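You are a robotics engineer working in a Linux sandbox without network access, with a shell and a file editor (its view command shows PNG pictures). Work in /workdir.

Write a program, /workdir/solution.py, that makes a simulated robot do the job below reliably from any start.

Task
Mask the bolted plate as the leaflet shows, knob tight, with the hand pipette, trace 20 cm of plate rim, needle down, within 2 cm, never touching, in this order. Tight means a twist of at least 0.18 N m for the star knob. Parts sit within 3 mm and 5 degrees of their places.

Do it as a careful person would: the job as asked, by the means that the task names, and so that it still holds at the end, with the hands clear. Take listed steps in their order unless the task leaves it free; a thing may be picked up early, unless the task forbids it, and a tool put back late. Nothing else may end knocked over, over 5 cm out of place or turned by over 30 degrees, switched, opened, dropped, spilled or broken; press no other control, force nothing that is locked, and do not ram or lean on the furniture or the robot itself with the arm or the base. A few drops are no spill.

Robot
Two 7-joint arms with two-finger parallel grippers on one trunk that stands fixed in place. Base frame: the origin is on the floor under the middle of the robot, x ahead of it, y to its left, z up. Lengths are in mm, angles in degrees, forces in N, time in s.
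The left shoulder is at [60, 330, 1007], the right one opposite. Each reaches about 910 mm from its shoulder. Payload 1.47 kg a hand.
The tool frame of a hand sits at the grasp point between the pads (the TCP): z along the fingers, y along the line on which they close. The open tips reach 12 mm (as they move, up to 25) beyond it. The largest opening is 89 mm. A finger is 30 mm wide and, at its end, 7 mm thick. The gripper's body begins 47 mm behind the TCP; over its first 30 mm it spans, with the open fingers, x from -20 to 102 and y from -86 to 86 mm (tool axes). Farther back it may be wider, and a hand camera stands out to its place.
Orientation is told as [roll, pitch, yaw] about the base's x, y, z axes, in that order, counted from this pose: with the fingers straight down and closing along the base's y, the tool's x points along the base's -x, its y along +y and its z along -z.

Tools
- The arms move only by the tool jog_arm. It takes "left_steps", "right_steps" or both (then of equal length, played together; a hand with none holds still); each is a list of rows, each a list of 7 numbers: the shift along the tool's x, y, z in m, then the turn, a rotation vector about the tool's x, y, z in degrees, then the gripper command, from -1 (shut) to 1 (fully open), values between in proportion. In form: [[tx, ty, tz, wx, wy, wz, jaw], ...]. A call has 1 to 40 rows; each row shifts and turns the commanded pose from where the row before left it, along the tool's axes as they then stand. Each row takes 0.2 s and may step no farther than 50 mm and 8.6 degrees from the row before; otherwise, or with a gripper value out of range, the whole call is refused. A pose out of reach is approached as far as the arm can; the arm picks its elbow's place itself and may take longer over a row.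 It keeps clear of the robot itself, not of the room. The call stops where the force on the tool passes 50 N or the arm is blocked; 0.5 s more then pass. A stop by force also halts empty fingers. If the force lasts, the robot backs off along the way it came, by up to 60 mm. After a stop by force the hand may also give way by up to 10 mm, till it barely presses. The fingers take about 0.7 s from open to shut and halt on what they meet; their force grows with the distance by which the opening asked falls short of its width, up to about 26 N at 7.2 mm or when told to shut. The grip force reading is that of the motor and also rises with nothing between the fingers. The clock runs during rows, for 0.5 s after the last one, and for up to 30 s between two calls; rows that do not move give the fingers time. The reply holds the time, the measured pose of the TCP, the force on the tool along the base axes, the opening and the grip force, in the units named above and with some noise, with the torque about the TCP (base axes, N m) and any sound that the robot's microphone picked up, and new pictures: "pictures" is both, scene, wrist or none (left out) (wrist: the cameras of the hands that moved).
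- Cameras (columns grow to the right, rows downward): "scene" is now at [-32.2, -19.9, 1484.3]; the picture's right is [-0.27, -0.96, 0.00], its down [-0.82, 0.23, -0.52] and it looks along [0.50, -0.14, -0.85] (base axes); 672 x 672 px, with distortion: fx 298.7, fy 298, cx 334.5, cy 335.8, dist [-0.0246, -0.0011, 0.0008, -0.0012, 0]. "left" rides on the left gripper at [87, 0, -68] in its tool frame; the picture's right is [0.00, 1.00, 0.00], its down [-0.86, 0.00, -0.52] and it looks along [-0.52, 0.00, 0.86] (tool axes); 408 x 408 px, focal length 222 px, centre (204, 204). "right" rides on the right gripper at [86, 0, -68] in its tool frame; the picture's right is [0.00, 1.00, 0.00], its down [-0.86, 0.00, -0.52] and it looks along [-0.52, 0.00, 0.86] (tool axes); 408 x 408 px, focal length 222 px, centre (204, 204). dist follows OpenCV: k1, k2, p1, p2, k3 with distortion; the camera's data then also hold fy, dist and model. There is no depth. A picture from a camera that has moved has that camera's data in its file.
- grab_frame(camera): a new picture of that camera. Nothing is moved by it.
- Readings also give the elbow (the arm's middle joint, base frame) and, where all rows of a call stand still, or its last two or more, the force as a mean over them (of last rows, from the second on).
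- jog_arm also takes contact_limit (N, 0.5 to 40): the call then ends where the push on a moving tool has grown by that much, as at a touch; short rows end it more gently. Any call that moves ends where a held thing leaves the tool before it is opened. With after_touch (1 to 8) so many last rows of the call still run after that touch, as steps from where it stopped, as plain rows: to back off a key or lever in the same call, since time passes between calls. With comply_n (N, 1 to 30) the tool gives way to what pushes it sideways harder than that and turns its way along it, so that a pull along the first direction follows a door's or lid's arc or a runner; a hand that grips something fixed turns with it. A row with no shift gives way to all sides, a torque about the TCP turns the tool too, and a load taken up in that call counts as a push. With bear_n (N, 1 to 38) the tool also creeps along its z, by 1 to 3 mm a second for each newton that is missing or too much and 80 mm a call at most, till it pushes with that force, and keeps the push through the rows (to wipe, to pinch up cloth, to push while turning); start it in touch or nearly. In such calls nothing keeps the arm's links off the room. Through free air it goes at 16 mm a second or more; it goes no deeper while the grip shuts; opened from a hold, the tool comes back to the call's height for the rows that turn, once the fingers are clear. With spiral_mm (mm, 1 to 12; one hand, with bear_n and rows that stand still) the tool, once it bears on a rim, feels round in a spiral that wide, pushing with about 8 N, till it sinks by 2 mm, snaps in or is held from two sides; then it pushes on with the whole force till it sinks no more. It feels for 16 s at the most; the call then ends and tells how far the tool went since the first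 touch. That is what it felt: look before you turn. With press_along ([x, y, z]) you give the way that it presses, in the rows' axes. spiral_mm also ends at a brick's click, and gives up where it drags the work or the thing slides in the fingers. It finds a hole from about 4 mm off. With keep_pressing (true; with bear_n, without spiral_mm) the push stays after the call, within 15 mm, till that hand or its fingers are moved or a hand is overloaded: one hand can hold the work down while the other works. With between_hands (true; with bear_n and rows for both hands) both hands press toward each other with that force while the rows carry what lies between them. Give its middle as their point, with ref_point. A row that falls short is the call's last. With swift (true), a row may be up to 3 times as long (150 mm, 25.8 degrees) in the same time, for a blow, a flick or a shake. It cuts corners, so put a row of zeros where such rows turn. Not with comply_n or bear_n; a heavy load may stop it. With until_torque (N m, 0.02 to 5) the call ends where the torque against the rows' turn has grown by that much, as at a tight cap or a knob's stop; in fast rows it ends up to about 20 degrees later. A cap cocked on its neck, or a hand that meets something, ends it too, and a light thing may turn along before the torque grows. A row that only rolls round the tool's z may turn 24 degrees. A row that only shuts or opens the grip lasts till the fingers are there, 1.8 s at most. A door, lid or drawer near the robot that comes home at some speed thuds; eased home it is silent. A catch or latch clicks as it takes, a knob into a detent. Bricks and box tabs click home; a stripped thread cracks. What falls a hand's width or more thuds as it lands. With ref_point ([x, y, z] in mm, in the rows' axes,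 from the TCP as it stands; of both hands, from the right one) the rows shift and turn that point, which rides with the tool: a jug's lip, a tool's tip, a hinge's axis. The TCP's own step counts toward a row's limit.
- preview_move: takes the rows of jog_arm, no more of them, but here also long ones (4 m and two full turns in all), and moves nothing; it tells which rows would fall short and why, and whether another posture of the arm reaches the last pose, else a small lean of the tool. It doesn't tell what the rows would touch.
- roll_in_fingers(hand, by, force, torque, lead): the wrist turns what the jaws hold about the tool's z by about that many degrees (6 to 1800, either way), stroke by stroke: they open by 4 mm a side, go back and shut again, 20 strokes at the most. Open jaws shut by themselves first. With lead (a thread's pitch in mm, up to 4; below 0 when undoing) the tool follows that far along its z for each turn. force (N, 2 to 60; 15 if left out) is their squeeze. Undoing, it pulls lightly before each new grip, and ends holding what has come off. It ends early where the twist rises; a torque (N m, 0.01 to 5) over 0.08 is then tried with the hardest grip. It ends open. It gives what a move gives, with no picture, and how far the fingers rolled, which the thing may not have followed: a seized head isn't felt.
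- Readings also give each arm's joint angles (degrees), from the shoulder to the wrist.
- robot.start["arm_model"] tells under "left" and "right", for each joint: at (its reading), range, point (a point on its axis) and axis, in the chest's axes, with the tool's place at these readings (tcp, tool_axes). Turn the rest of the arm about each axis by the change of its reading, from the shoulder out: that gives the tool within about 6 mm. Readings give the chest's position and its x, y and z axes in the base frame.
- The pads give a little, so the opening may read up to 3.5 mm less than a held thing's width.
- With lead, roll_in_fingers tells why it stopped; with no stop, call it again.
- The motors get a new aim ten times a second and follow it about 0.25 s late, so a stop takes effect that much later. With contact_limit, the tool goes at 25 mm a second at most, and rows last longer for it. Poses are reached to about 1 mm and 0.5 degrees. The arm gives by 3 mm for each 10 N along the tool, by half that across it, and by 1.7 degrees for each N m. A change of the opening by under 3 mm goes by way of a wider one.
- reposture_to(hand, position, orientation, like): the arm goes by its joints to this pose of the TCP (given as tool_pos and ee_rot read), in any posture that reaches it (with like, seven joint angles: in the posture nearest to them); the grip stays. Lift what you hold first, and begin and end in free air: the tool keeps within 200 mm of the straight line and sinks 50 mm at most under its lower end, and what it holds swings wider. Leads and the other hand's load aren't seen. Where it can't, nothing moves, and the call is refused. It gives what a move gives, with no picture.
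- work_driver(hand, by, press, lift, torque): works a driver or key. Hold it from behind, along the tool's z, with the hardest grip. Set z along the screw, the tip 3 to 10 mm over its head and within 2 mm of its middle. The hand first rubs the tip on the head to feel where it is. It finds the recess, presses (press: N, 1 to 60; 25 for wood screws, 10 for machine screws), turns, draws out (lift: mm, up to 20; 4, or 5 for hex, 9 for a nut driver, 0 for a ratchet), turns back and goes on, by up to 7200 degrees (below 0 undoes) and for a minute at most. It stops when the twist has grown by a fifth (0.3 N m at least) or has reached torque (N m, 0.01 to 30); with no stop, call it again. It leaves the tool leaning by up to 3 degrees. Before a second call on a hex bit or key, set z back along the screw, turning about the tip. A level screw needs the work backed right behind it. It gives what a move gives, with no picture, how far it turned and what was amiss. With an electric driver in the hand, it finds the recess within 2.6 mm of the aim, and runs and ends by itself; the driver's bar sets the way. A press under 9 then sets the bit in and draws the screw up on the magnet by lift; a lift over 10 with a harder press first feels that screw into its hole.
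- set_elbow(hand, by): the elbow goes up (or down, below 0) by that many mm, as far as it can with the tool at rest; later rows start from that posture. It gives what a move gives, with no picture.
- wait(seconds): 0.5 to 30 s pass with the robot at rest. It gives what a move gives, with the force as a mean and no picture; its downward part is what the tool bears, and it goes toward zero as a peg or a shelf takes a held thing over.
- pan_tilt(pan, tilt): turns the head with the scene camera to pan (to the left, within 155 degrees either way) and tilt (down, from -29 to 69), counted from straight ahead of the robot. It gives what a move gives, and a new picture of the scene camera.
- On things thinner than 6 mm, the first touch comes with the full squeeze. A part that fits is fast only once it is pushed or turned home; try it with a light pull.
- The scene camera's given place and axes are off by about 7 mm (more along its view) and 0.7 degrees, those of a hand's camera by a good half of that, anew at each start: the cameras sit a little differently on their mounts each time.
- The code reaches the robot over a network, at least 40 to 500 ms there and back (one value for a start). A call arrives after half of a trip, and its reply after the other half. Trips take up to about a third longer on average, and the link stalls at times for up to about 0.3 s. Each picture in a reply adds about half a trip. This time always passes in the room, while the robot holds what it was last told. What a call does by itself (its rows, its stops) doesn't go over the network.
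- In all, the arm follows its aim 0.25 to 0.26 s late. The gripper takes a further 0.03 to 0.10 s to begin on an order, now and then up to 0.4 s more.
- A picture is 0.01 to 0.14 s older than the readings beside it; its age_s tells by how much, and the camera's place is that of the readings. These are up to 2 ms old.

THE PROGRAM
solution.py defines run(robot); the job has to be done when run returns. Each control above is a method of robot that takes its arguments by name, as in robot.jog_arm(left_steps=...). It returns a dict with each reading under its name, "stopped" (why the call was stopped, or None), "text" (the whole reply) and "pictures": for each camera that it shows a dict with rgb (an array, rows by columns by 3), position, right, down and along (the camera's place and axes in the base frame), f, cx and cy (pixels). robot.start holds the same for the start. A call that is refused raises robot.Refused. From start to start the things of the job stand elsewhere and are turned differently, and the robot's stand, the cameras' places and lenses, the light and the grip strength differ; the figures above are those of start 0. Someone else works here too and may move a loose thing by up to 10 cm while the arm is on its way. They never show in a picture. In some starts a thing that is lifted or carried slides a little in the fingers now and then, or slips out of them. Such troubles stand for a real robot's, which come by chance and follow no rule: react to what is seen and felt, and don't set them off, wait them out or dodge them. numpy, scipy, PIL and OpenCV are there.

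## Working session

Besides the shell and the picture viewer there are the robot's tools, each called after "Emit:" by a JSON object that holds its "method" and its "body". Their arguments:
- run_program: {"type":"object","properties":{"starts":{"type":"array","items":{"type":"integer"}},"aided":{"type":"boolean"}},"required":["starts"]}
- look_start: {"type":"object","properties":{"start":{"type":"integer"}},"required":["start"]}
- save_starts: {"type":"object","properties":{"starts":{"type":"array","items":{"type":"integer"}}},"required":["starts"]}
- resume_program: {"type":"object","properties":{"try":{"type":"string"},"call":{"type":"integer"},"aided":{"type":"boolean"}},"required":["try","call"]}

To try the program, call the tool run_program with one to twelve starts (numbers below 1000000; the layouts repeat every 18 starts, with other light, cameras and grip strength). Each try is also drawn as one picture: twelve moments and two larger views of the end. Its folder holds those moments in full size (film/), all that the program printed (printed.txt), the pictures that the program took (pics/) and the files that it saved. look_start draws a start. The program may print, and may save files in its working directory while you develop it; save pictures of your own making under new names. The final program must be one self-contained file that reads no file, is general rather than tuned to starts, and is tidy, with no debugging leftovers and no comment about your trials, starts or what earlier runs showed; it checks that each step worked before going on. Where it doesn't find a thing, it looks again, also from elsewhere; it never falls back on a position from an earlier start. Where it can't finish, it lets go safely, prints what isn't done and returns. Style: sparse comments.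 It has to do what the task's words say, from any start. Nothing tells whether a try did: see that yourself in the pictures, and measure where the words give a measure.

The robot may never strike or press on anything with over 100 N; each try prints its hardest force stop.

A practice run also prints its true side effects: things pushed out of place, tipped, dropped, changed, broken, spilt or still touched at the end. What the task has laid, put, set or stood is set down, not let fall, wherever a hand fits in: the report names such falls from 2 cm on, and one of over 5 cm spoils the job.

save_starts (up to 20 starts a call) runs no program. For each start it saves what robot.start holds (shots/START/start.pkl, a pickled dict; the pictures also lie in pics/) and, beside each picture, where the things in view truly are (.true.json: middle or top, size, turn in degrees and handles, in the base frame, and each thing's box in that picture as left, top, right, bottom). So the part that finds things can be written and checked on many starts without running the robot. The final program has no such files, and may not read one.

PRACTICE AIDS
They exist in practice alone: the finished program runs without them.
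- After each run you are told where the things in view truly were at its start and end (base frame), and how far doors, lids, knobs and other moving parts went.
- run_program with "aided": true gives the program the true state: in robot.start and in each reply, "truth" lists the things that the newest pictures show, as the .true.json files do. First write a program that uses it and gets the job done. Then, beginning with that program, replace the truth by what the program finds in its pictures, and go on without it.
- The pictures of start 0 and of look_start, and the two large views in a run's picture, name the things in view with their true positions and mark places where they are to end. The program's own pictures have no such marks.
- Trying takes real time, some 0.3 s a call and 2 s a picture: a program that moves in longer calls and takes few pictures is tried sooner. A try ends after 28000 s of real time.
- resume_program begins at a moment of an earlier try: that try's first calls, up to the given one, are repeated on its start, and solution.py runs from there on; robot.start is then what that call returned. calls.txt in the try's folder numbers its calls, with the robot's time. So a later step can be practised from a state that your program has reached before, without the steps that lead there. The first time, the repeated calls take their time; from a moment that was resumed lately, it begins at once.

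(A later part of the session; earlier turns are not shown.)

```bash
cd /workdir; cat src/f_job.py
```

```text
# The job

Plan = namedtuple("Plan", "cost arm pose")
DETOUR = 20.0
KNOB_TWIST = 0.3
TRACE_LENGTH = 280.0
NEEDLE_OUT, NEEDLE_UP = 7.0, 8.5


def cheapest(plans):
    return min(plans, key=lambda plan: plan.cost, default=Plan(np.inf, None, None))


def effort(arm, pose, opening, obstacles):
    """The cost of coming in along the tool to a pose; infinite if the hand does not fit."""
    clouds = hand_clouds(round(opening))
    cost = arm.strain(pose) + arm.strain(pose @ shift(z=-HOVER))
    if cost == np.inf or carry(pose, clouds[1])[:, 2].min() < TABLE + 6:
        return np.inf
    blades, rest = (min(clearance(obstacles, carry(pose @ shift(z=-back), points), enough)
                        for back in (0, 20, 45)) for points, enough in zip(clouds, (12, 20)))
    if blades < 2 or rest < 4:
        return np.inf
    return cost + (12 - blades) ** 2 / 15 + (20 - rest) ** 2 / 25


class Job:
    def __init__(self, robot):
        self.rig = Rig(robot)
        self.arms = [Arm(self.rig, side) for side in ("left", "right")]
        self.active = self.arms[1]
        self.bench = Bench()
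        self.origins = {}
        self.strays = {}
        self.head_mount = np.eye(4)
        self.glances = itertools.cycle([(-45, 52), (15, 52), (-15, 40)])

    @property
    def ready(self):
        return [arm for arm in self.arms if arm.plate is not None]

    def other(self, arm):
        return self.arms[arm is self.arms[0]]

    # Getting about

    def fly(self, arm, goal, stride=40.0):
        """Goes up as far as needed, across and down to a pose."""
        arm.straighten()
        start, end = arm.stance(arm.pose), arm.stance(goal)
        obstacles = None if self.bench.plate is None else self.bench.obstacles()
        for height in self.bench.height + np.arange(0, 361, 20):
            start[2], end[2] = max(start[2], height), max(end[2], height)
            poses = arm.sweep(start, end)
            if obstacles and all(clearance(obstacles, arm.cloud(pose), 30) == 30 for pose in poses):
                break
        arm.move(*poses, goal, stride=stride)

    def park(self, arm):
        parking = arm.pose_at((380, arm.sign * 65, ALOFT, 0, 0, 0))
        if distance(arm.pose, parking) > 30:
            self.fly(arm, parking)

    def travel(self, arm, goal, stride=40.0):
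        self.park(self.other(arm))
        self.active = arm
        self.fly(arm, goal, stride)

    # Looking

    def overlook(self):
        for arm in self.arms:
            self.park(arm)
        view = View(self.rig.picture("scene"), self.head_mount)
        return view.without([solid for arm in self.arms for solid in arm.solids()])

    def viewpoint(self, arm, target, away, twist=0, outward=0, leftward=0):
        """A pose from which the hand's camera sees a point."""
        bearing = heading(target - arm.shoulder)
        obstacles, hand = self.bench.obstacles(), np.vstack(hand_clouds(OPEN))
        for extra, farther in itertools.product((0, -10, -20, -30), (0, 40, 80)):
            pose = (shift(*target) @ turn(z=bearing) @ turn(-leftward, outward + extra)
                    @ turn(z=twist) @ shift(z=away + farther) @ HELD)
            if arm.strain(pose) < 6 and clearance(obstacles, carry(pose, hand), 40) == 40:
                return pose
        return None

    def tour(self, arm, target, away, angles):
        """Pictures of a point from several sides; none if most of these are out of reach."""
        stations = [self.viewpoint(arm, target, away, *angle) for angle in angles]
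        stations = [pose for pose in stations if pose is not None]
        views = []
        for pose in stations if len(stations) > 0.6 * len(angles) else ():
            with suppress(Trouble):
                self.travel(arm, pose)
                arm.set_opening(OPEN)
                views.append(arm.look())
        return views if len(views) > 0.6 * len(angles) else []

    def calibrate(self, arm):
        """Measures the plate, and the mount of a hand's camera, from several sides."""
        angles = (-110, 0, 0), (-50, -25, 0), (0, 0, 22), (50, 0, -22), (110, 0, 0)
        for away in (135, 175):
            views = self.tour(arm, carry(self.bench.plate, [70, 0, 45]), away, angles)
            if not views:
                continue
            region = around(self.bench.plate[:3, 3], 70)
            guesses = [self.bench.plate, *search(views, PLATE, self.bench.height, region, 2)]
            fit = max((fit_outline(views, PLATE, guess, (10, 10, 3, 0, 0, 4),
                                   (4, 4, 4, 0.5, 0.5, 0.5), reaches=(12, 8, 5, 3, 2))
                       for guess in guesses), key=lambda fit: fit.borne)
            note('calib', arm.side, round(fit.borne, 2), fit.pose[:3, 3], round(heading(fit.pose[:, 0]), 2), difference(np.eye(4), fit.mount))  # DEV
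            if fit.borne > 0.6:
                arm.mount = arm.mount @ fit.mount
                arm.plate = self.bench.plate = fit.pose
                return

    def survey(self):
        view = self.overlook()
        if not self.bench.find_fixtures(view):
            pan, tilt = next(self.glances)
            self.rig.call("pan_tilt", pan=pan, tilt=tilt)
            raise Trouble("the plate was not found")
        rough = self.bench.plate
        for arm in self.arms:
            self.calibrate(arm)
        if not self.ready:
            raise Trouble("the plate could not be measured")
        mount = inv(view.pose) @ self.bench.plate @ inv(rough) @ view.pose
        self.head_mount = mount @ fit_outline([View(view.picture, mount)], PLATE, self.bench.plate,
                                              (0,) * 6, (8, 8, 15, 0.7, 0.7, 0.7), (3, 2)).mount
        view = View(view.picture, self.head_mount)
        self.bench.find_furniture(view)
        seen = self.bench.notice(view, self.bench.top)
        self.bench.rack = [carry(pose, RACK_PATCH) for pose in seen[RED] + seen[GREEN]]

    def inspect(self, point, away, twists=(0,)):
        """Pictures of a point from the nearer hand."""
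        for arm in sorted(self.ready, key=lambda arm: norm(point - arm.shoulder)
                          - 200 * (arm is self.active)):
            views = self.tour(arm, point, away, [[twist] for twist in twists])
            if views:
                return views
        return []

    def spots(self, *near):
        """Places round the plate, the nearest to any of some points first."""
        spots = carry(self.bench.plate, polar(360, np.array([75, 112, -112, -75, 45, -45]), 0))
        return sorted(spots, key=lambda spot: norm(spot - near, axis=1).min())

    def locate(self, part):
        """Finds a resting part with a hand's camera, looking ever wider for it."""
        def leads():
            yield from [pose[:3, 3] for pose in self.bench.loose[part]]
            self.bench.notice(self.overlook(), self.bench.top)
            yield from [pose[:3, 3] for pose in self.bench.loose[part]]
            yield from self.spots(*(arm.shoulder for arm in self.arms))  # these hide the most

        for point in leads():
            for view in self.inspect(point, 170):
                if self.bench.notice(view, around(point, 220))[part]:
                    return
        raise Astray(part, self.bench.plate[:3, 3], "was not found")

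    def locate_fallen(self, part):
        """Finds the pose of a part that may lie anyhow, looking ever wider for it."""
        near = self.strays[part]

        def leads():
            yield np.r_[near[:2], self.bench.floor(near)]
            pose = self.bench.spot_fallen([self.overlook()], part, self.bench.top)
            yield from [] if pose is None else [pose[:3, 3]]
            yield carry(self.bench.plate, [30, 0, 30])
            yield from self.spots(near)

        def find(point, away, radius):
            views = self.inspect(point, away, (-100, 0, 100))
            return self.bench.spot_fallen(views, part, around(point, radius)) if views else None

        self.bench.forget(part, near)
        for point in leads():
            pose = find(point, 160, 200)
            if pose is not None:
                pose = find(pose[:3, 3], 70 if part.handle else 130, 30)
            note('fallen', part.name, point, pose is not None and pose[:3, [3, 2]].T.ravel() * [1, 1, 1, 100, 100, 100])  # DEV
            if pose is not None:
                return pose
        del self.strays[part]
        raise Trouble(f"the {part.name} was not found again")

    # Handling

    def plan_seat(self, arm, part, seat, grip):
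        """The best way to turn a part for its seat."""
        obstacles = self.bench.obstacles()
        plans = []
        for spin, lean in itertools.product(part.spins, part.leans):
            pose = seat @ turn(z=spin) @ turn(x=lean)
            cost = effort(arm, pose @ inv(grip), part.width + 10, obstacles) + (lean / 8) ** 2
            plans.append(Plan(cost, arm, pose))
        return cheapest(plans)

    def plan_home(self, arm, part, grip):
        """The best way to set a part down where it was; the knob may also go where the disc was."""
        return cheapest(self.plan_seat(arm, part, pose, grip) for kind, pose in self.origins.items()
                        if kind is part or (kind, part) == (DISC, KNOB))

    def plan_aside(self, arm):
        """The best way to lay the load, as it lay before, where the disc or the knob was."""
        obstacles = self.bench.obstacles()
        lowest = carry(arm.source, arm.load.cloud)[:, 2].min()
        lying = shift(*-arm.source[:2, 3], -lowest) @ arm.source
        poses = [shift(*origin[:3, 3]) @ turn(z=yaw) @ lying for yaw in range(0, 360, 45)
                 for kind, origin in self.origins.items() if kind in (DISC, KNOB)]
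        return cheapest(Plan(effort(arm, arm.bringing(pose), arm.gap + 10, obstacles), arm, pose)
                        for pose in poses)

    def plan_grasp(self, part, pose, hold, errands, spins=None):
        obstacles = self.bench.obstacles(but=pose)
        plans = []
        for spin, lean in itertools.product(spins or part.spins, part.leans):
            grasp = pose @ turn(z=spin) @ turn(x=lean) @ inv(hold.grip)
            tilt = np.degrees(np.arccos(np.clip(-grasp[2, 2], -1, 1)))
            lowest = min(carry(grasp, hand_clouds(round(gap))[0])[:, 2].min()
                         for gap in (hold.width, hold.opening))
            raised = max(self.bench.height + 4 - lowest, 0)
            if tilt > 60 or (raised > 2.5 and not upright(hold.grip)):
                continue
            grasp = grasp @ shift(z=-raised)
            plans += [Plan(effort(arm, grasp, hold.opening, obstacles) + errand + (lean / 8) ** 2
                           + (tilt / 15) ** 2 + 3 * (arm is not self.active), arm, grasp)
                      for arm, errand in errands.items() if errand < np.inf]
        return cheapest(plans)

    def errands(self, part, hold, place):
        """What it costs each hand to get a part from this hold to its place on the plate."""
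        def cost(arm):
            if passable(hold.grip):
                return self.plan_home(self.other(arm), part, part.hold.grip).cost
            if not upright(hold.grip):
                return DETOUR
            if place is None:
                return 0.0
            return self.plan_seat(arm, part, arm.plate @ place, hold.grip).cost

        return {arm: cost(arm) for arm in self.ready}

    def fetch(self, part, place=None):
        """Gets a part into a hand that can take it to its place on the plate."""
        for _ in range(3):
            arm = next((arm for arm in self.arms if arm.load is part), None)
            arm = arm or (self.retrieve if part in self.strays else self.pick)(part, place)
            if upright(arm.grip):
                return arm
            self.put_back(self.hand_over(arm) if passable(arm.grip) else arm)
        raise Trouble(f"the {part.name} could not be set upright")

    def pick(self, part, place):
        """Picks up a part that rests as it should."""
        sure = part.colour != "black"
        for _ in range(5):
            if not (sure and self.bench.loose[part]):
                self.locate(part)
            plans = []
            for hold in part.holds + part.makeshifts:
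                if all(plan.cost > DETOUR for plan, _, _ in plans):
                    errands = self.errands(part, hold, place)
                    plans += [(self.plan_grasp(part, pose, hold, errands), pose, hold)
                              for pose in self.bench.loose[part]]
            (cost, arm, grasp), pose, hold = min(plans, key=lambda entry: entry[0].cost)
            sure = cost < np.inf
            note('plan', part.name, arm and arm.side, round(cost, 1), pose[:3, 3], arm and arm.stance(grasp))  # DEV
            if not sure:
                continue
            arm.opening = hold.opening
            self.travel(arm, grasp @ shift(z=-HOVER))
            view = arm.look()
            sure = not self.bench.hides(view, part, pose)
            if sure:
                seen = self.bench.notice(view, around(pose[:3, 3], 150))[part]
                sure = bool(seen)
                seen = [other for other in seen if distance(other, pose) < 12]
                if not seen:
                    continue
                pose = seen[0]
            planned = heading((inv(pose) @ grasp @ hold.grip)[:, 0])
            spin = min(part.spins, key=lambda spin: abs(wrap(spin - planned)))
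            cost, _, grasp = self.plan_grasp(part, pose, hold, {arm: 0}, [spin])
            check('seen', part, pose, cost)  # DEV
            if cost < np.inf and self.grasp(arm, part, pose, grasp, hold):
                self.origins[part] = pose
                self.lift(arm)
                return arm
        raise Astray(part, pose[:3, 3], "could not be picked up")

    def retrieve(self, part, place):
        """Picks up a part that has gone astray, by whichever hold its pose allows."""
        pose = self.locate_fallen(part)
        plans = [(self.plan_grasp(part, pose, hold, self.errands(part, hold, place)), hold)
                 for hold in part.holds + part.makeshifts]
        (cost, arm, grasp), hold = min(plans, key=lambda entry: entry[0].cost)
        note('plan stray', part.name, arm and arm.side, np.array([plan.cost for plan, _ in plans]), arm and arm.stance(grasp))  # DEV
        if cost < np.inf:
            arm.opening = hold.opening
            self.travel(arm, grasp @ shift(z=-HOVER))
            if self.grasp(arm, part, pose, grasp, hold):
                del self.strays[part]
                self.origins.setdefault(part, arm.source)
                self.lift(arm)
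                return arm
        raise Astray(part, pose[:3, 3], "could not be picked up again")

    def grasp(self, arm, part, pose, grasp, hold):
        """Goes down on a part and grips it, unless it has been moved meanwhile."""
        arm.move(grasp @ shift(z=-HOVER + 10), stride=10)
        if arm.close_in(grasp):
            freedom = (6, 6, 0) if pose[2, 2] > 0.95 else (0.3, 0.3, 0.3)
            view = arm.look()
            hidden = self.bench.hides(view, part, pose)
            fit = Fit(pose, 1.0, None) if hidden else refine(view, part, pose, freedom)
            miss = (inv(arm.pose) @ fit.pose)[:3, 3] - hold.grip[:3, 3]
            check('close', part, fit.pose, 100 * fit.borne, *miss)  # DEV
            hold = hold._replace(grip=shift(miss[0], 0, miss[2]) @ hold.grip)
            if fit.borne > 0.4 and norm(miss[:2]) < 4 and arm.clutch(part, hold):
                arm.source = arm.pose @ arm.grip
                self.bench.forget(part, pose[:3, 3])
                return True
        note('grasp failed', arm.gap)  # DEV
        arm.back_off()
        return False

    def hand_over(self, giver):
        """Passes a part in a makeshift hold to the other hand, and returns the hand that has it."""
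        part, taker = giver.load, self.other(giver)
        hold = part.hold._replace(grip=shift(z=5) @ part.hold.grip)
        plans = []
        for ahead, lean, twist in itertools.product((420, 480), (35, 50, 70, 90),
                                                    range(-120, 121, 30)):
            offer = shift(ahead, 0, ALOFT - 80) @ turn(x=-giver.sign * lean) @ turn(z=twist) @ HELD
            hand = cKDTree(giver.cloud(offer, loaded=False))
            for spin in part.spins:
                grasp = offer @ giver.grip @ turn(z=spin) @ inv(hold.grip)
                slant = 2 * (1 + offer[2, 2]) ** 2 + 2 * (1 + grasp[2, 2]) ** 2
                cost = giver.strain(offer) + effort(taker, grasp, hold.opening, hand) + slant
                plans.append(Plan(cost, taker, (offer, spin)))
        cost, _, (offer, spin) = cheapest(plans)
        if cost == np.inf:
            return giver
        self.travel(giver, offer, 25)
        self.gauge(giver)
        grasp = giver.pose @ giver.grip @ turn(z=spin) @ inv(hold.grip)
        note('handover', round(cost, 1), spin, giver.stance(offer), taker.stance(grasp))  # DEV
        taker.opening = hold.opening
        self.fly(taker, grasp @ shift(z=-2 * HOVER))
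        taker.move(grasp @ shift(z=-25), stride=15)
        met = taker.close_in(grasp)
        taker.look(), giver.look()  # DEV
        if met and taker.clutch(part, hold):
            taker.source = np.eye(4)
            giver.release()
        for arm in (taker, giver):
            arm.back_off(80)
        if giver.load:
            raise Trouble(f"the other hand missed the {part.name}")
        return taker

    def lift(self, arm):
        """Raises the load, going away from the plate if the rim is in the way."""
        obstacles = self.bench.obstacles()
        first = arm.pose @ shift(z=-14)
        outward = heading(first[:3, 3] - self.bench.plate[:3, 3])

        def path(away):
            aside = shift(*polar(away, outward, 0)) @ first
            return [first] + [shift(z=z) @ aside for z in range(0, 91, 10)]

        away = max((0, 15, 30, 45), key=lambda away: min(
            clearance(obstacles, arm.cloud(pose), 12) for pose in path(away)[1:]))
        arm.move(*path(away)[:6], stride=12)

    def gauge(self, arm):
        """Measures where the load sits between the fingers, in case it has slid."""
        fit = fit_held(arm.look(), arm.load, arm.pose @ arm.grip)
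        held(arm, fit)  # DEV
        change = difference(arm.pose @ arm.grip, fit.pose)
        if fit.borne > 0.4 and (norm(change[:3]) > 2 or norm(change[3:]) > 2.5):
            arm.grip = inv(arm.pose) @ fit.pose

    def present(self, arm, place, stand_off):
        """Brings the load to just over its seat, and returns the seat as the load is turned."""
        cost, _, seat = self.plan_seat(arm, arm.load, arm.plate @ place, arm.grip)
        if cost == np.inf:
            raise Trouble(f"there is no room to put the {arm.load.name} in")
        self.travel(arm, arm.bringing(seat @ shift(z=stand_off + 35)))
        self.gauge(arm)
        for _ in range(3):
            for height in stand_off + np.array([8, 3, 0]):
                arm.move(arm.bringing(seat @ shift(z=height)), stride=4, contact_limit=10)
            miss = (inv(seat) @ arm.pose @ arm.grip)[:2, 3]
            note('  lined', miss)  # DEV
            if norm(miss) < 0.8:
                break
        return seat

    def press(self, arm, seat, depth, force):
        """Goes in to a height over the seat or to a touch, and returns the height reached."""
        arm.follow([arm.bringing(seat @ shift(z=depth))], 1.5, contact_limit=force)
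        note('  press', force, (inv(seat) @ arm.pose @ arm.grip)[:3, 3], self.rig.sounds[-1:], arm.pose[:3, :3].T @ arm.reading('force'))  # DEV
        return arm.height_over(seat)

    def feel_in(self, arm, seat, force, width):
        inward = -(inv(arm.pose) @ seat)[:3, 2]
        arm.jog(np.zeros((3, 6)), bear_n=force, spiral_mm=width, press_along=inward.tolist())
        note('  feel', (inv(seat) @ arm.pose @ arm.grip)[:3, 3], self.rig.sounds[-1:])  # DEV
        return arm.height_over(seat)

    def leave(self, arm, part, seat):
        """Lets go, backs off, and makes sure that the part sits in its place."""
        def seated(view):
            fit = refine(view, part, seat, (0.3, 0.3, 5))
            note('  left', part.name, round(fit.borne, 2), (inv(seat) @ fit.pose)[:3, 3])  # DEV
            return fit.borne > 0.5 and distance(fit.pose, seat) < 3.5

        def views():
            yield arm.look()
            yield from self.inspect(seat[:3, 3], 110, (-70, 0, 70))

        arm.release()
        arm.back_off()
        if self.rig.popped or not any(map(seated, views())):
            raise Astray(part, seat[:3, 3], "does not sit in its place")
        self.bench.fitted.append((part, seat))

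    def put_back(self, arm):
        """Sets the load down, in its own place if it can."""
        part = arm.load
        plan = self.plan_home(arm, part, arm.grip)
        proper = plan.cost < np.inf and upright(arm.grip)
        cost, _, home = plan if proper else self.plan_aside(arm)
        if cost == np.inf:
            raise Trouble(f"there is no room to set the {part.name} down")
        self.travel(arm, arm.bringing(shift(z=HOVER) @ home), 25)
        self.gauge(arm)
        for height in (25, 18):
            arm.move(arm.bringing(shift(z=height) @ home), stride=8)
        arm.follow([arm.bringing(shift(z=-8) @ home)], 1.5, contact_limit=5)
        note('  put', (arm.pose @ arm.grip - home)[:3, 3])  # DEV
        if proper:
            self.bench.loose[part].append(home)
        else:
            self.strays[part] = home[:3, 3]
        arm.release()
        arm.back_off()

    # The steps

    def fit_disc(self):
        place = STUD @ shift(z=DISC_SEAT)
        arm = self.fetch(DISC, place)
        seat = self.present(arm, place, STUD_TOP - DISC_SEAT + 4)
        height = self.press(arm, seat, -8, 5)
        if height > 12:
            self.feel_in(arm, seat, 8, 5)
            height = self.press(arm, seat, -8, 5)
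        if height > 12:
            arm.give_up("the disc did not go down the stud")
        self.leave(arm, DISC, seat)

    def fit_knob(self):
        place = STUD @ shift(z=KNOB_SEAT)
        arm = self.fetch(KNOB, place)
        seat = self.present(arm, place, STUD_TOP - KNOB_SEAT + 4)
        start = THREAD_START - KNOB_SEAT
        height = self.press(arm, seat, start - 6, 8)
        if height > start + 2.5:
            height = self.feel_in(arm, seat, 8, 4)
        if height > start + 5.5:
            arm.give_up("the knob did not find the thread")
        square = seat @ shift(z=start) @ inv(KNOB.hold.grip)
        if norm(difference(arm.pose, square)) > 3.5:
            arm.release()
            arm.move(square, stride=4)
        arm.load, arm.grip = None, KNOB.hold.grip
        rolled, stopped = arm.roll(1200, lead=THREAD_PITCH, torque=KNOB_TWIST)
        if arm.gap < KNOB.width / 2:
            arm.back_off()
            raise Astray(KNOB, seat[:3, 3], "fell off the stud")
        if "torque" not in stopped or rolled * THREAD_PITCH / 360 < start - 3:
            arm.roll(-1200, lead=-THREAD_PITCH)
            if arm.gap < KNOB.width + 3:
                arm.clutch(KNOB, KNOB.hold)
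            arm.give_up("the knob did not run home")
        self.leave(arm, KNOB, seat)

    def fit_bung(self, part, ring):
        arm = self.fetch(part, ring)
        seat = self.present(arm, ring, 14)
        self.rig.sounds.clear()
        height = self.press(arm, seat, -3, 9)
        if not self.rig.clicked and height > 2:
            self.feel_in(arm, seat, 10, 4)
        if not self.rig.clicked:
            self.press(arm, seat, -8, 16)
        if not self.rig.clicked:
            arm.give_up("a bung did not click")
        self.leave(arm, part, seat)

    def plan_trace(self, arm):
        """Poses of the pipette that lead its needle along a stretch of the rim.

        The hand points along the rim as well as it can: a pipette that tips between the fingers
        then swings its needle along the rim, and not into it.
        """
        obstacles = self.bench.obstacles()
        tips = carry(arm.plate, rim(np.arange(-125, 126, 2.5), NEEDLE_OUT, NEEDLE_UP))
        tangents = heading(-arm.sign * gaussian_filter1d(tips.T, 4, order=1, mode="nearest"))
        lengths = np.r_[0, np.cumsum(norm(np.diff(tips, axis=0), axis=1))]
        hand = carry(inv(arm.grip), hand_clouds(round(arm.gap))[1][::3])
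        bulk = np.vstack([hand, PIPETTE.cloud[PIPETTE.cloud[:, 0] > -100][::5]])
        plans = []
        for slant in range(-60, 61, 15):
            poses = [shift(*tip) @ turn(z=tangent + slant) @ turn(y=-90) @ shift(*-NEEDLE_TIP)
                     for tip, tangent in zip(tips, tangents)]
            costs = np.repeat([arm.strain(arm.bringing(pose))
                               + (40 - clearance(obstacles, carry(pose, bulk), 40)) ** 2 / 40
                               for pose in poses[::2]], 2)
            for first, last in enumerate(np.searchsorted(lengths, lengths + TRACE_LENGTH)):
                if last < len(poses):
                    cost = costs[first:last + 1].max() + (slant / 20) ** 2
                    plans.append(Plan(cost, arm, poses[first:last + 1]))
        note('trace', cheapest(plans).cost, [carry(cheapest(plans).pose[i], NEEDLE_TIP) for i in (0, -1)], [round(heading(-cheapest(plans).pose[i][:, 2])) for i in (0, -1)])  # DEV
        cost, _, poses = cheapest(plans)
        if cost == np.inf:
            self.put_back(arm)
            raise Trouble("the rim is out of reach")
        return poses

    def trace(self):
        arm = self.fetch(PIPETTE)
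        self.gauge(arm)
        poses, grip = self.plan_trace(arm), arm.grip

        def leading(pose):
            """The hand makes up for the pipette's slide and tip, but keeps its planned heading."""
            return arm.bringing(pose @ turn(x=difference(grip, arm.grip)[3]))

        edge = carry(arm.plate, rim(np.arange(0, 360, 0.5)))
        self.travel(arm, leading(shift(z=40) @ poses[0]), 25)
        self.gauge(arm)
        farthest = 0.0
        for first in range(0, len(poses), 5):
            arm.move(*map(leading, poses[first:first + 5]), stride=10)
            self.gauge(arm)
            tip = carry(arm.pose @ arm.grip, NEEDLE_TIP)
            farthest = max(farthest, norm(edge - tip, axis=1).min())
        arm.move(shift(z=45) @ arm.pose, stride=15)
        note('traced', farthest)  # DEV
        if farthest > 17:
            raise Trouble("the needle strayed from the rim")

    def return_pipette(self):
        arm = self.fetch(PIPETTE)
        self.put_back(arm)
        fit = refine(arm.look(), PIPETTE, self.origins[PIPETTE])
        note('  left pipette', round(fit.borne, 2), (inv(self.origins[PIPETTE]) @ fit.pose)[:3, 3])  # DEV
        if fit.borne < 0.4:
            self.locate(PIPETTE)
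            if distance(self.bench.loose[PIPETTE][0], self.origins[PIPETTE]) > 25:
                raise Trouble("the pipette is not back in its place")

    def empty_hands(self):
        for arm in self.arms:
            if arm.load:
                self.put_back(arm)

    def persevere(self, action, tries=6):
        for tried in range(1, tries + 1):
            try:
                if tried == 4:
                    self.empty_hands()
                return action()
            except Trouble as trouble:
                note('AGAIN', trouble)  # DEV
                if isinstance(trouble, Astray):
                    self.strays[trouble.part] = trouble.point
                if tried == tries:
                    raise
                print(f"Trying again: {trouble}.")

    def finish(self):
        with suppress(Trouble):
            self.empty_hands()
        for arm in self.arms:
            with suppress(Trouble):
                self.park(arm)


def run(robot):
    job = Job(robot)
    steps = [("find the plate", job.survey), ("put the disc on", job.fit_disc),
             ("tighten the knob", job.fit_knob)]
    for number, ring in enumerate(RINGS):
        part = RED if number < COUNTS[RED] else GREEN
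        steps.append((f"click a {part.name} into ring {number + 1}",
                      partial(job.fit_bung, part, ring)))
    steps += [("trace the rim", job.trace), ("put the pipette back", job.return_pipette)]
    try:
        while steps:
            job.persevere(steps[0][1])
            del steps[0]
    except Exception as error:
        import traceback; note(traceback.format_exc())  # DEV
        print(f"Stopped: {error}. Not done: {', '.join(name for name, _ in steps)}.")
    job.finish()
```

```bash
cd /workdir; cat src/a_geometry.py src/b_models.py
```

```text
"""Masks the seat plate as its leaflet shows, then traces its rim with the pipette.

Lengths are in mm, angles in degrees, and a pose is a 4 x 4 matrix in the base frame.
"""
import itertools
import re
from collections import namedtuple
from contextlib import suppress
from dataclasses import dataclass, replace
from functools import cached_property, lru_cache, partial

import cv2
import numpy as np
from numpy.linalg import inv, norm
from scipy.interpolate import CubicSpline, RBFInterpolator
from scipy.ndimage import gaussian_filter1d, map_coordinates
from scipy.optimize import least_squares
from scipy.spatial import ConvexHull, cKDTree
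from scipy.spatial.transform import Rotation


class Trouble(Exception):
    """A step did not work."""


class Astray(Trouble):
    """A part is not where it should be, and was last known near a point."""

    def __init__(self, part, point, why):
        super().__init__(f"the {part.name} {why}")
        self.part, self.point = part, point


# Geometry

def shift(x=0.0, y=0.0, z=0.0):
    pose = np.eye(4)
    pose[:3, 3] = x, y, z
    return pose


def turn(x=0.0, y=0.0, z=0.0):
    pose = np.eye(4)
    pose[:3, :3] = cv2.Rodrigues(np.radians([x, y, z], dtype=float))[0]
    return pose


def step(six):
    return shift(*six[:3]) @ turn(*six[3:])


def difference(a, b):
    """The shift and turn that lead from pose a to pose b, in the axes of a."""
    d = inv(a) @ b
    return np.r_[d[:3, 3], Rotation.from_matrix(d[:3, :3]).as_rotvec(degrees=True)]


def distance(a, b):
    return norm(a[:3, 3] - b[:3, 3])


def carry(pose, points):
    return np.asarray(points, float) @ pose[:3, :3].T + pose[:3, 3]


def swing(axis):
    """The least turn that takes z to this direction."""
    pivot = np.cross([0, 0, 1.0], axis)
    angle = np.degrees(np.arctan2(norm(pivot), axis[2]))
    return turn(*(pivot * angle / max(norm(pivot), 1e-9)))


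def heading(vector):
    return np.degrees(np.arctan2(vector[1], vector[0]))


def wrap(angle):
    return (angle + 180) % 360 - 180


def polar(radius, angle, z):
    radius, angle, z = np.broadcast_arrays(radius, np.radians(angle), z)
    return np.stack([radius * np.cos(angle), radius * np.sin(angle), z], -1)


def circle(radius, z, count):
    return polar(radius, np.arange(count) * 360 / count, z)


def drum(radius, bottom, top, top_radius=None, sides=32):
    return np.vstack([circle(radius, bottom, sides), circle(top_radius or radius, top, sides)])


def grid(xs, ys, zs):
    return np.array(list(itertools.product(xs, ys, zs)), float)


def skin(solids, spacing=5.0):
    """Points spread over the faces of convex solids."""
    points = []
    for solid in solids:
        for a, b, c in solid[ConvexHull(solid).simplices]:
            count = int(max(norm(b - a), norm(c - a), norm(c - b)) / spacing) + 2
            u, v = np.mgrid[0:1:count * 1j, 0:1:count * 1j].reshape(2, -1, 1)
            points.append(a + u * (b - a) + u * v * (c - b))
    points = np.vstack(points)
    return points[np.unique((points / spacing).round(), axis=0, return_index=True)[1]]


# The things

TABLE = 740.0
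WORKSPACE = np.array([(120, -950), (1020, -950), (1020, 700), (120, 700)], float)
HELD = turn(x=180)
TIPS = 24.0
TONES = {"brass": (0.5, 0.5, -1), "blue": (-0.5, -0.5, 1), "red": (1, -1.2, 0.2),
         "green": (-0.5, 1, -0.5), "black": (-0.1, -0.8, -0.1), "white": (0.7, 0, 0.3),
         "black or brass": (0, 0, -1)}

Hold = namedtuple("Hold", "grip width opening")


@dataclass(eq=False)
class Part:
    """A kind of thing, in its own axes, with z up as it rests."""
    name: str
    colour: str
    solids: list            # the convex pieces that have this colour
    inside: np.ndarray      # points that show this colour
    around: np.ndarray      # points that do not
    contrast: float
    yaws: tuple = (0,)
    rest: float = 0.0       # height of the origin over the table
    extras: tuple = ()      # pieces of other colours
    width: float = 0.0      # finger gap when it is held
    opening: float = 0.0
    grip_height: float = 0.0
    spins: tuple = tuple(range(0, 360, 15))
    leans: tuple = (0,)
    handle: tuple = ()      # height and width of a piece that leaves room for a second hand
    slants: tuple = ()      # further poses between the fingertips in which its top can be held
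    tumbles: tuple = ()     # how it may lie after a fall, as turns about its z, y and x
    faces: tuple = ()       # pieces that stand out against the rest when it is held
    play: tuple = (0.3, 0, 3, 0, 4, 0)  # how far a picture may move it between the fingers

    @cached_property
    def cloud(self):
        return skin([*self.solids, *self.extras])

    @cached_property
    def middle(self):
        return shift(z=(self.cloud[:, 2].min() + self.cloud[:, 2].max()) / 2)

    @property
    def holds(self):
        """Straight from above, or else slanted for a longer reach."""
        beyond = self.grip_height - TIPS
        return [Hold(shift(z=TIPS) @ turn(y=pitch) @ shift(z=beyond + 0.3 * abs(pitch)) @ HELD,
                     self.width, self.opening) for pitch in (0, 20, -20)]

    @property
    def hold(self):
        return self.holds[0]

    @property
    def makeshifts(self):
        """Holds aslant, by the edge of the pads or from end to end, for when it has fallen over."""
        if not self.handle:
            return []
        (height, width), length = self.handle, np.ptp(self.cloud[:, 2])
        grips = [(shift(z=-height), width), *((grip, self.width) for grip in self.slants)]
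        for side in (1, -1):
            for edge, pitch in ((11, 40), (11, 60), (11, 76), (11, 90), (6, 104), (6, 120)):
                grips.append((shift(side * edge) @ turn(y=side * pitch) @ shift(z=-height), width))
            grips.append((shift(-7) @ turn(x=side * 90) @ inv(self.middle), length))
        return [Hold(shift(z=TIPS - 3.5) @ grip @ turn(z=spin), span, span + 12)
                for grip, span in grips for spin in range(0, self.spins[1], 30)]


def upright(grip):
    return grip[2, 2] < -0.7


def passable(grip):
    """Whether the top of a part held so is free for the other hand."""
    return abs(grip[1, 2]) < 0.7 and grip[2, 2] > -0.1


def tumbles(tilts):
    return ((0, 0, 0), (0, 180, 0), *itertools.product(range(0, 360, 45), tilts, [0]))


def bung(colour, stem, flange):
    plug = np.vstack([drum(stem - 3, -10.7, -6, stem), circle(stem - 0.5, 0, 32)])
    solids = [drum(stem, 2, 21, stem - 0.25), drum(flange, 0, 2), plug]
    return Part(colour + " bung", colour, solids, circle(4, 10, 4), circle(23, 8, 8), 0.25,
                rest=16, width=2 * stem - 0.5, opening=2 * stem + 16, grip_height=29.5,
                handle=(1, 2 * flange - 0.5), tumbles=tumbles([104]))


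def along_x(solid):
    return carry(turn(y=90), solid)


def ring_poses():
    rings = []
    for x, y, z, a, b in [(113.0, 0, 43.3, -0.433, 0), (104.0, 52.7, 43.5, -0.398, -0.129),
                          (78.0, 97.7, 43.8, -0.291, -0.226), (132.1, 99.3, 65.2, -0.902, -0.447),
                          (13.8, 184.1, 66.5, -0.082, -0.425)]:
        rings += [shift(x, side * y, z) @ swing([a, side * b, 1]) for side in (1, -1)[:1 + (y > 0)]]
    return rings


def rim_profile():
    """Radius and height of the rim over the angle from the plate's back."""
    half = np.array([
        [0, 15, 30, 45, 60, 75, 90, 105, 120, 130, 140, 150, 160, 170, 180],
        [172.3, 178.4, 191.3, 204.1, 217.3, 229.2, 236.9, 239.8, 247.5, 249.5, 230.9, 199.1, 176.1,
         149.9, 143.1],
        [100.4, 97.7, 92.4, 87.9, 81.9, 77.3, 75.2, 72.8, 68.0, 60.2, 46.8, 32.2, 43.2, 61.2, 72.3],
    ]).T
    whole = np.vstack([half[:0:-1] * [-1, 1, 1], half])
    return CubicSpline(whole[:, 0], whole[:, 1:], bc_type="periodic")


def rim(angles, outward=0.0, upward=0.0):
    radius, height = RIM(angles).T
    return polar(radius + outward, angles, height + upward)


def bowl(points):
    radius, height = RIM(np.degrees(np.arctan2(points[:, 1], points[:, 0]))).T
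    share = np.clip((norm(points[:, :2], axis=1) - 85) / (radius - 93), 0, 1)
    return 30 + (height + 3 - 30) * share ** 1.5


def dish_profile():
    """Height of the plate's upper face over its x and y."""
    known = np.vstack([circle(85, 30, 18), rim(np.arange(0, 360, 15), -8, 4),
                       *(carry(ring, circle(24, -2, 10)) for ring in RINGS)])
    rest = RBFInterpolator(known[:, :2], known[:, 2] - bowl(known), kernel="linear")
    return lambda points: bowl(points) + rest(points[:, :2])


def plate_cloud():
    edge = rim(np.arange(0, 360, 1.2), 2.4)
    face = (np.linspace(0.1, 1, 45)[:, None, None] * edge[:, :2]).reshape(-1, 2)
    stud = carry(STUD, skin([drum(4, 30, STUD_TOP, sides=8)]))
    return np.vstack([np.c_[face, DISH(face)], edge, stud])


def hand_solids(gap):
    """The fingers, and the rest of the hand, as convex pieces in the tool frame."""
    half = gap / 2
    tip = np.sqrt(55 ** 2 - (half - 8.2) ** 2) - 30.1
    knee = [np.interp(gap, (0, 14, 30, 44, 89), values)
            for values in ((53, 59, 66, 72, 86), (-39, -41.5, -45.5, -50, -71))]
    blade = [(half, tip), (half + 7, tip), (half + 13, tip - 10), (half + 13, tip - 40),
             (half, tip - 40)]
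    link = [(half + 4, tip - 40), (half + 16, tip - 45), knee, (50, -91), (20, -60)]
    fingers = [np.array([(x, side * y, z) for y, z in section for x in (-breadth, breadth)])
               for section, breadth in ((blade, 15), (link, 7.5)) for side in (1, -1)]
    body = [grid((-35, 35), (-55, 55), (-47, -140)), grid((35, 112), (-16, 16), (-64, -100)),
            grid((-57, -32), (-25, 25), (-80, -122)), drum(45, -140, -290, sides=12)]
    return fingers, body


@lru_cache
def hand_clouds(gap):
    """Points on the finger blades, and on the rest of the hand."""
    fingers, body = hand_solids(gap)
    return skin(fingers[:2], 4), np.vstack([skin(fingers[2:]), skin(body, 12)])


STUD = shift(x=1.7)
STUD_TOP, DISC_SEAT, KNOB_SEAT = 71.3, 33.0, 55.0
THREAD_START, THREAD_PITCH = 63.0, 1.25
RINGS = ring_poses()
RIM = rim_profile()
DISH = dish_profile()
PLATE_CLOUD = plate_cloud()
PLATE_HULL = np.vstack([rim(np.arange(0, 360, 5), 5, 3), circle(120, 15, 12)])
BOARD = turn(y=27)
EASEL = np.vstack([carry(BOARD, grid([-12], (-222, 222), (0, 305))), grid([193], (-222, 222), [0])])
EASEL_CLOUD = skin([EASEL], 12)
RACK_PATCH = skin([drum(29, -9, -8)], 4)
NEEDLE_TIP = np.array([-151.5, 0, 0])
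CONE = grid(range(-115, -44, 10), [0], [4])
BESIDE_CONE = grid(range(-115, -60, 8), (-26, 26), [-10])
BESIDE_GRIP = np.vstack([grid(range(-20, 46, 22), (-36, 36), [0]), grid([74], (-8, 8), [0])])

PLATE = Part("plate", "brass", [carry(ring, drum(14, -1.7, 0)) for ring in RINGS],
             np.vstack([carry(ring, circle(10, 0, 4)) for ring in RINGS]),
             np.vstack([carry(ring, circle(23, 0, 4)) for ring in RINGS]), 0.12,
             yaws=tuple(range(0, 360, 5)))
LEAFLET = Part("leaflet", "white", [EASEL],
               carry(BOARD, np.vstack([grid([0], (-198, 198), range(20, 290, 50)),
                                       grid([0], range(-180, 181, 40), (12, 285))])),
               carry(BOARD, np.vstack([grid([0], (-222, 222), range(20, 290, 50)),
                                       grid([0], range(-180, 181, 40), (-14, 311))])), 0.2,
               yaws=tuple(range(-48, 49, 4)))
DISC = Part("disc", "blue", [drum(74, 0, 2, sides=96)], circle(64, 2, 16), circle(86, 2, 16), 0.4,
            extras=(drum(16, 2, 22),), width=31, opening=54, grip_height=30,
            tumbles=((0, 0, 0), *itertools.product(range(0, 360, 90), [22], [0])),
            play=(2, 0, 3, 0, 4, 0))
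KNOB = Part("knob", "black",
            [drum(16.6, 12.4, 21.6), *(drum(6.66, 12.4, 21.6, sides=16) + lobe
                                       for lobe in circle(12.13, 0, 6))],
            circle(10, 18, 6), circle(30, 14, 10), 0.3, extras=(drum(9.5, 0, 12.4),),
            width=33.6, opening=54, grip_height=33, spins=tuple(range(0, 360, 60)),
            slants=[shift(z=-3) @ turn(y=pitch) @ HELD @ shift(z=-16) for pitch in (44, -44)],
            handle=(4, 18.5), tumbles=((30, 0, 0), (30, 180, 0), *tumbles([52, 90])))
WHOLE_KNOB = replace(KNOB, colour="black or brass", solids=[*KNOB.solids, *KNOB.extras])
RED, GREEN = bung("red", 7, 11.4), bung("green", 8.5, 12.8)
PIPETTE = Part("pipette", "black",
               [np.vstack([grid((-26.5, 53.5), (-y, y), (-z, z))
                           for y, z in ((17, 12), (15.4, 15.4), (12, 17))])],
               grid(range(-20, 46, 13), (-12, 12), (-12, 12)), np.vstack([BESIDE_GRIP, CONE]),
               0.4, yaws=tuple(range(0, 360, 8)), rest=17,
               extras=(grid((-53, -26.5), (-17, 17), (-17, 17)), along_x(drum(10, -119, -53)),
                       along_x(drum(0.5, NEEDLE_TIP[0], -119, 5))),
               width=34, opening=50, grip_height=12, spins=(0,),
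               leans=(0, -8, 8, -15, 15, -22, 22, -30, 30),
               tumbles=tuple(itertools.product([0], (0, -18, 18), (0, -35, 35))),
               faces=(grid((-26.5, 53.5), (-15, 15), (16.9, 17)),), play=(2, 0.1, 1, 3, 2, 0))
COUNTS = {DISC: 1, PIPETTE: 1, KNOB: 1, RED: 5, GREEN: 4}
```

```bash
cd /workdir; cat src/d_arm.py src/e_bench.py
```

```text
# The arms

OPEN, ALOFT, HOVER = 89.0, 1080.0, 55.0
FOREARM_REACH, WRIST_BACK, WRIST_OFFSET = 640.0, 247.0, 76.0


class Rig:
    """The robot, with its latest readings and all that it has heard."""

    def __init__(self, robot):
        self.robot = robot
        self.readings = dict(robot.start)
        self.sounds = []

    def call(self, tool, **arguments):
        try:
            reply = getattr(self.robot, tool)(**arguments)
        except self.robot.Refused as refusal:
            raise Trouble(f"{tool} was refused: {refusal}") from refusal
        self.readings.update(reply)
        self.sounds += re.findall("snap|click|pop|crack|thud", str(reply.get("heard")))
        return reply

    @property
    def clicked(self):
        return self.sounds[-1:] in (["snap"], ["click"])

    @property
    def popped(self):
        return self.sounds[-1:] == ["pop"]

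    def picture(self, camera):
        return self.call("grab_frame", camera=camera)["pictures"][camera]


class Arm:
    def __init__(self, rig, side):
        self.rig, self.side = rig, side
        self.sign = 1 if side == "left" else -1
        joint = rig.readings["arm_model"][side]["point"][0]
        self.shoulder = np.add(rig.readings["chest position"], joint)
        self.opening = self.gap
        self.mount = np.eye(4)
        self.plate = None
        self.load = self.grip = self.source = None
        self.clasp = 0.0

    def reading(self, name):
        return np.array(self.rig.readings[f"{self.side}_{name}"], float)

    @property
    def pose(self):
        pose = shift(*self.reading("tool_pos"))
        pose[:3, :3] = Rotation.from_euler("xyz", self.reading("ee_rot"), degrees=True).as_matrix()
        return pose @ turn(y=180)

    @property
    def gap(self):
        return float(self.reading("finger_gap"))

    def stance(self, pose):
        """A pose as radius, bearing and height about the shoulder, lean, and twist of the wrist."""
        offset = pose[:3, 3] - self.shoulder
        lean = swing(-pose[:3, 2])
        twist = wrap(heading((inv(lean) @ pose)[:, 0]) - heading(offset))
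        return np.r_[norm(offset[:2]), heading(offset), pose[2, 3],
                     difference(np.eye(4), lean)[3:5], twist]

    def pose_at(self, stance):
        radius, bearing, z, lean_x, lean_y, twist = stance
        place = shift(*polar(radius, bearing, z) + self.shoulder * [1, 1, 0])
        return place @ turn(lean_x, lean_y) @ turn(z=bearing + twist) @ HELD

    def stretch(self, pose):
        """The distance from the shoulder to the wrist."""
        flange = carry(pose, [0, 0, -WRIST_BACK]) - self.shoulder
        along = flange @ pose[:3, 2]
        return np.hypot(along, np.sqrt(flange @ flange - along ** 2) - WRIST_OFFSET)

    def strain(self, pose):
        """How awkward a pose is for the arm; infinite where it cannot take it."""
        stretch, (*_, lean_x, lean_y, twist) = self.stretch(pose), self.stance(pose)
        if not 120 < stretch < FOREARM_REACH or abs(twist) > 148:
            return np.inf
        cramped = 220 + 1.5 * np.hypot(lean_x, lean_y)
        return (max(stretch - 540, cramped - stretch, 0) / 35) ** 2 + (twist / 95) ** 4

    def cloud(self, pose, loaded=True):
        load = [carry(self.grip, self.load.cloud)] if self.load and loaded else []
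        return carry(pose, np.vstack([*hand_clouds(round(self.gap)), *load]))

    def bringing(self, pose):
        """The tool pose that puts the held thing at this pose."""
        return pose @ inv(self.grip)

    def height_over(self, seat):
        return (inv(seat) @ self.pose @ self.grip)[2, 3]

    def solids(self):
        fingers, body = hand_solids(self.gap)
        return [carry(self.pose, solid) for solid in fingers + body[:1]]

    def look(self):
        return View(self.rig.picture(self.side), self.mount).without(self.solids())

    def jog(self, moves, **options):
        jaw = float(np.clip(2 * self.opening / OPEN - 1, -1, 1))
        rows = [[*map(float, np.r_[np.divide(move[:3], 1000), move[3:]]), jaw] for move in moves]
        reply = self.rig.call("jog_arm", **{self.side + "_steps": rows}, **options)
        if self.load and (self.gap < 0.75 * self.clasp or "left the tool" in str(reply["stopped"])):
            part, self.load = self.load, None
            raise Astray(part, self.pose[:3, 3], "slipped out of the fingers")
        return reply

    def follow(self, poses, stride=40.0, **options):
        """Goes through the poses, and tells why it stopped short, if it did."""
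        moves = []
        for before, after in zip([self.pose, *poses], poses):
            whole = difference(before, after)
            count = int(max(norm(whole[:3]) / stride, norm(whole[3:]) / min(stride, 8))) + 1
            for n in range(count):
                moves.append(difference(step(whole * n / count), step(whole * (n + 1) / count)))
        for first in range(0, len(moves), 40):
            stopped = self.jog(moves[first:first + 40], **options)["stopped"]
            if stopped:
                return stopped
        return None

    def move(self, *poses, stride=40.0, **options):
        """Goes through free air."""
        stopped = self.follow(poses, stride, **options)
        if not stopped and distance(self.pose, poses[-1]) > 6:
            stopped = self.follow(poses[-1:], stride, **options)
        if stopped or distance(self.pose, poses[-1]) > 6:
            raise Trouble(f"the {self.side} hand fell short: {stopped or 'out of reach'}")

    def close_in(self, pose):
        """Goes gently to a grasp, and tells whether it got there without a touch."""
        if self.follow([pose @ shift(z=-8), pose], 5, contact_limit=6):
            return False
        return distance(self.pose, pose) < 2 or not self.follow([pose], 2, contact_limit=6)

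    def straighten(self):
        """Brings the elbow back over the arm, from where it strays, and unwinds the wrist."""
        rolls = abs(self.reading("joint angles")[::2])
        radius, bearing, z, _, _, twist = self.stance(self.pose)
        tangled = rolls[1] > 60 or rolls.max() > 168 or abs(twist) > 152
        if tangled and z < ALOFT:
            self.follow([shift(z=ALOFT - z) @ self.pose])
        if tangled or (rolls[1] > 20 and z > ALOFT - 10):
            goal = self.pose_at((np.clip(radius, 350, 500), bearing, ALOFT, 0, 0, 0))
            rotation = Rotation.from_matrix((goal @ turn(y=180))[:3, :3])
            with suppress(Trouble):
                self.rig.call("reposture_to", hand=self.side, position=goal[:3, 3].tolist(),
                              orientation=rotation.as_euler("xyz", degrees=True).tolist(),
                              like=[float(-self.sign * bearing), 0, 0, 110, 0, 75, 0])
        elif rolls[1] > 35:
            self.rig.call("set_elbow", hand=self.side, by=150)

    def set_opening(self, opening):
        if opening != self.opening:
            self.opening = opening
            self.jog([np.zeros(6)])

    def clutch(self, part, hold):
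        """Shuts the fingers, lightly at first, and tells whether they now hold the part."""
        self.set_opening(hold.width - 1)
        self.set_opening(0.0)
        if abs(self.gap / hold.width - 1) < 0.2:
            self.load, self.grip, self.clasp = part, hold.grip, self.gap
        else:
            self.set_opening(hold.opening)
        return self.load is part

    def back_off(self, by=HOVER):
        self.move(self.pose @ shift(z=-by), stride=12)

    def give_up(self, why):
        self.back_off()
        raise Trouble(why)

    def roll(self, by, **options):
        """Turns what is between the fingers on its thread; tells how far, and why it stopped."""
        rolled = 0.0
        for _ in range(4):
            reply = self.rig.call("roll_in_fingers", hand=self.side, by=by, **options)
            rolled += reply["fingers rolled"]
            note('  roll', rolled, reply["stopped"], self.pose[:3, 3], self.gap)  # DEV
            if reply["stopped"]:
                break
        self.opening = self.gap
        return rolled, reply["stopped"] or ""

    def release(self):
        if self.load:
            self.load = None
            self.set_opening(self.gap + 10)

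    def sweep(self, start, end):
        """Poses that lead from one stance to another, round the shoulder."""
        trial = [self.pose_at(stance) for stance in np.linspace(start, end, 6)]
        moves = np.array([difference(*pair) for pair in zip(trial, trial[1:])])
        rows = 5 * (norm(moves.reshape(-1, 2, 3), axis=2) / (38, 7.6)).max()
        return [self.pose_at(stance) for stance in np.linspace(start, end, int(rows) + 2)]


# The bench

class Bench:
    """What is known of the table and the things on it."""

    def __init__(self):
        self.plate = self.leaflet = None
        self.top = WORKSPACE
        self.loose = {part: [] for part in COUNTS}
        self.fitted = []
        self.rack = []

    @property
    def height(self):
        return TABLE if self.plate is None else self.plate[2, 3]

    def find_fixtures(self, view):
        for pose in search([view], PLATE, TABLE, WORKSPACE, 3):
            fit = fit_outline([view], PLATE, pose, (8, 8, 0, 0, 0, 4), reaches=(3, 2))
            if fit.borne > 0.6:
                self.plate = fit.pose
                self.find_furniture(view)
                return True
        return False

    def find_furniture(self, view):
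        table = tabletop(view, self.plate)
        plan = lattice(WORKSPACE, 5) + [0, 0, self.height]
        pixels = view.project(plan)
        mask = np.uint8((sample(table, pixels) > 0.5) & view.shows(pixels))
        mask = cv2.morphologyEx(mask, cv2.MORPH_OPEN, np.ones((7, 7)))
        _, patches = cv2.connectedComponents(mask)
        points = plan[(patches > 0) & (np.bincount(patches.ravel())[patches] > 1500)][:, :2]
        if len(points) > 5000:
            self.top = inset(points, 5)
        light = np.log(view.rgb.mean(-1) + 12)
        paper = 1 - table + np.clip(light - np.median(light[table > 0.5]), 0, 0.7)
        view = view.without([carry(self.plate, PLATE_HULL)])
        behind = carry(self.plate, grid((120, 400), (-330, 330), [0]))[:, :2]
        found = search([view], LEAFLET, self.height, behind, 1, [paper])
        self.leaflet = found[0] if found else self.leaflet

    @property
    def things(self):
        return [(part, pose) for part, poses in self.loose.items() for pose in poses] + self.fitted

    def obstacles(self, but=None):
        clouds = [carry(self.plate, PLATE_CLOUD), *self.rack]
        if self.leaflet is not None:
            clouds.append(carry(self.leaflet, EASEL_CLOUD))
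        clouds += [carry(pose, part.cloud) for part, pose in self.things if pose is not but]
        return cKDTree(np.vstack(clouds))

    def on_table(self, view):
        """The view, blind to the leaflet and to all that lies beyond the table."""
        corners = np.c_[self.top, np.full(len(self.top), self.height)]
        border = np.linspace(corners, np.roll(corners, 1, 0), 20).reshape(-1, 3)
        return view.without([] if self.leaflet is None else [carry(self.leaflet, EASEL)], border)

    def hides(self, view, part, pose):
        """Whether the plate is in the way of a part that lies on the table."""
        covered = view.covered(carry(self.plate, PLATE_HULL))
        return (carry(pose, part.cloud)[:, 2].min() < self.height + 10
                and sample(covered, view.project(carry(pose, part.inside))).mean() > 0.3)

    def spot(self, view, part, region, count):
        """The poses of the parts of one kind that rest in a region, the surest first."""
        fits = [refine(view, part, rough)
                for rough in search([view], part, self.height + part.rest, region, count + 3)
                if within(self.top, rough[:3, 3])]
        poses = []
        for fit in sorted(fits, key=lambda fit: -fit.borne):
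            if credible(view, part, fit) and all(distance(fit.pose, pose) > 15 for pose in poses):
                poses.append(fit.pose)
        return poses[:count]

    def notice(self, view, region):
        """Brings the loose things in a region up to date, and returns those that it sees."""
        view = self.on_table(view).without([carry(self.plate, PLATE_HULL)])
        seen = {}
        for part, total in COUNTS.items():
            count = total - sum(kind is part for kind, _ in self.fitted)
            seen[part] = self.spot(view, part, region, count) if count else []
            hidden = [pose for pose in self.loose[part]
                      if all(distance(pose, other) > 25 for other in seen[part])
                      and not (within(region, pose[:3, 3]) and view.share(pose, part.cloud) > 0.9)]
            self.loose[part] = (seen[part] + hidden)[:count]
            if part is PIPETTE:
                view = view.without([carry(pose, part.solids[0]) for pose in seen[part]])
        return seen

    def floor(self, points):
        """The height of the table, or of the plate where that covers it."""
        local = carry(inv(self.plate), points).reshape(-1, 3)
        covered = norm(local[:, :2], axis=1) < RIM(heading(local.T))[:, 0]
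        return self.height + (covered * DISH(local)).reshape(points.shape[:-1])

    def spot_fallen(self, views, part, region):
        """The pose of a part that lies anyhow in a region, on the table or on the plate."""
        known = [carry(pose, solid) for kind, pose in self.things if kind.colour == part.colour
                 for solid in kind.solids]
        views = [self.on_table(view).without(known) for view in views]
        rests = (part.rest,) if part in (DISC, PIPETTE) else (-6, 4, 18)
        shape = WHOLE_KNOB if part is KNOB else part
        roughs = [rough for rest in rests for kind in {part, shape}
                  for rough in search(views, kind, lambda at: self.floor(at) + rest, region, 2)]
        fits = []
        for rough, (z, y, x) in itertools.product(roughs, part.tumbles):
            pose = rough @ part.middle @ turn(z=z) @ turn(y=y) @ turn(x=x) @ inv(part.middle)
            fits.append(fit_outline(views, shape, pose, (5, 5, 5, 15, 15, 15), reaches=(8, 5, 2.5)))

        def shown(fit, colour, inside, around):
            return np.median([view.contrast(colour, fit.pose, inside, around) for view in views])

        def merit(fit):
            if (fit.borne < 0.3
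                    or shown(fit, part.colour, part.inside, part.around) < part.contrast / 2):
                return 0.0
            cloud = carry(fit.pose, part.cloud)
            on_plate = self.floor(fit.pose[:3, 3]) > self.height
            floor = self.floor(cloud) - 6 if on_plate else self.height - 3
            sunk = max((floor - cloud[:, 2]).max(), 0)
            hub = part is KNOB and shown(fit, "brass", circle(6, 0, 8), part.inside) > 0.4
            return fit.borne - 0.05 * sunk + 0.03 * fit.pose[2, 2] + 0.2 * hub

        best = max(fits, key=merit, default=None)
        self.dev = [(merit(fit), fit) for fit in fits], views, roughs  # DEV
        return best.pose if best and merit(best) > 0.52 else None

    def forget(self, part, point):
        self.loose[part] = [pose for pose in self.loose[part] if norm(pose[:3, 3] - point) > 15]


def around(point, radius):
    return (circle(radius, 0, 8) + point)[:, :2]


def refine(view, part, pose, freedom=(6, 6, 0)):
    scale = view.focal[0] / distance(view.pose, pose)
    reaches = np.maximum(np.array([7, 3, 1.5]) * scale, 2.5)
    freedom = (*freedom, 0, 0, 10 * (part.colour == "black"))
    offsets = [(0, 0), (8, 0), (-8, 0), (0, 7), (0, -7)] if freedom[0] > 1 else [(0, 0)]
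    fits = []
    for offset, yaw in itertools.product(offsets, (0, 20, -20) if part is KNOB else (0,)):
        guess = pose @ shift(*offset) @ turn(z=yaw)
        fits.append(fit_outline([view], part, guess, freedom, reaches=reaches))
        if fits[-1].borne > 0.85:
            break
    return max(fits, key=lambda fit: fit.borne)


def credible(view, part, fit):
    if part is PIPETTE and view.contrast("white", fit.pose, CONE, BESIDE_CONE) < 0.2:
        return False
    contrast = view.contrast(part.colour, fit.pose, part.inside, part.around)
    return (fit.borne > (0.5 if part is PIPETTE else 0.65) and contrast > 0.7 * part.contrast
            and view.share(fit.pose, part.inside) > 0.7)


def clearance(obstacles, points, enough=25.0):
    return min(obstacles.query(points, distance_upper_bound=enough)[0].min(), enough)
```

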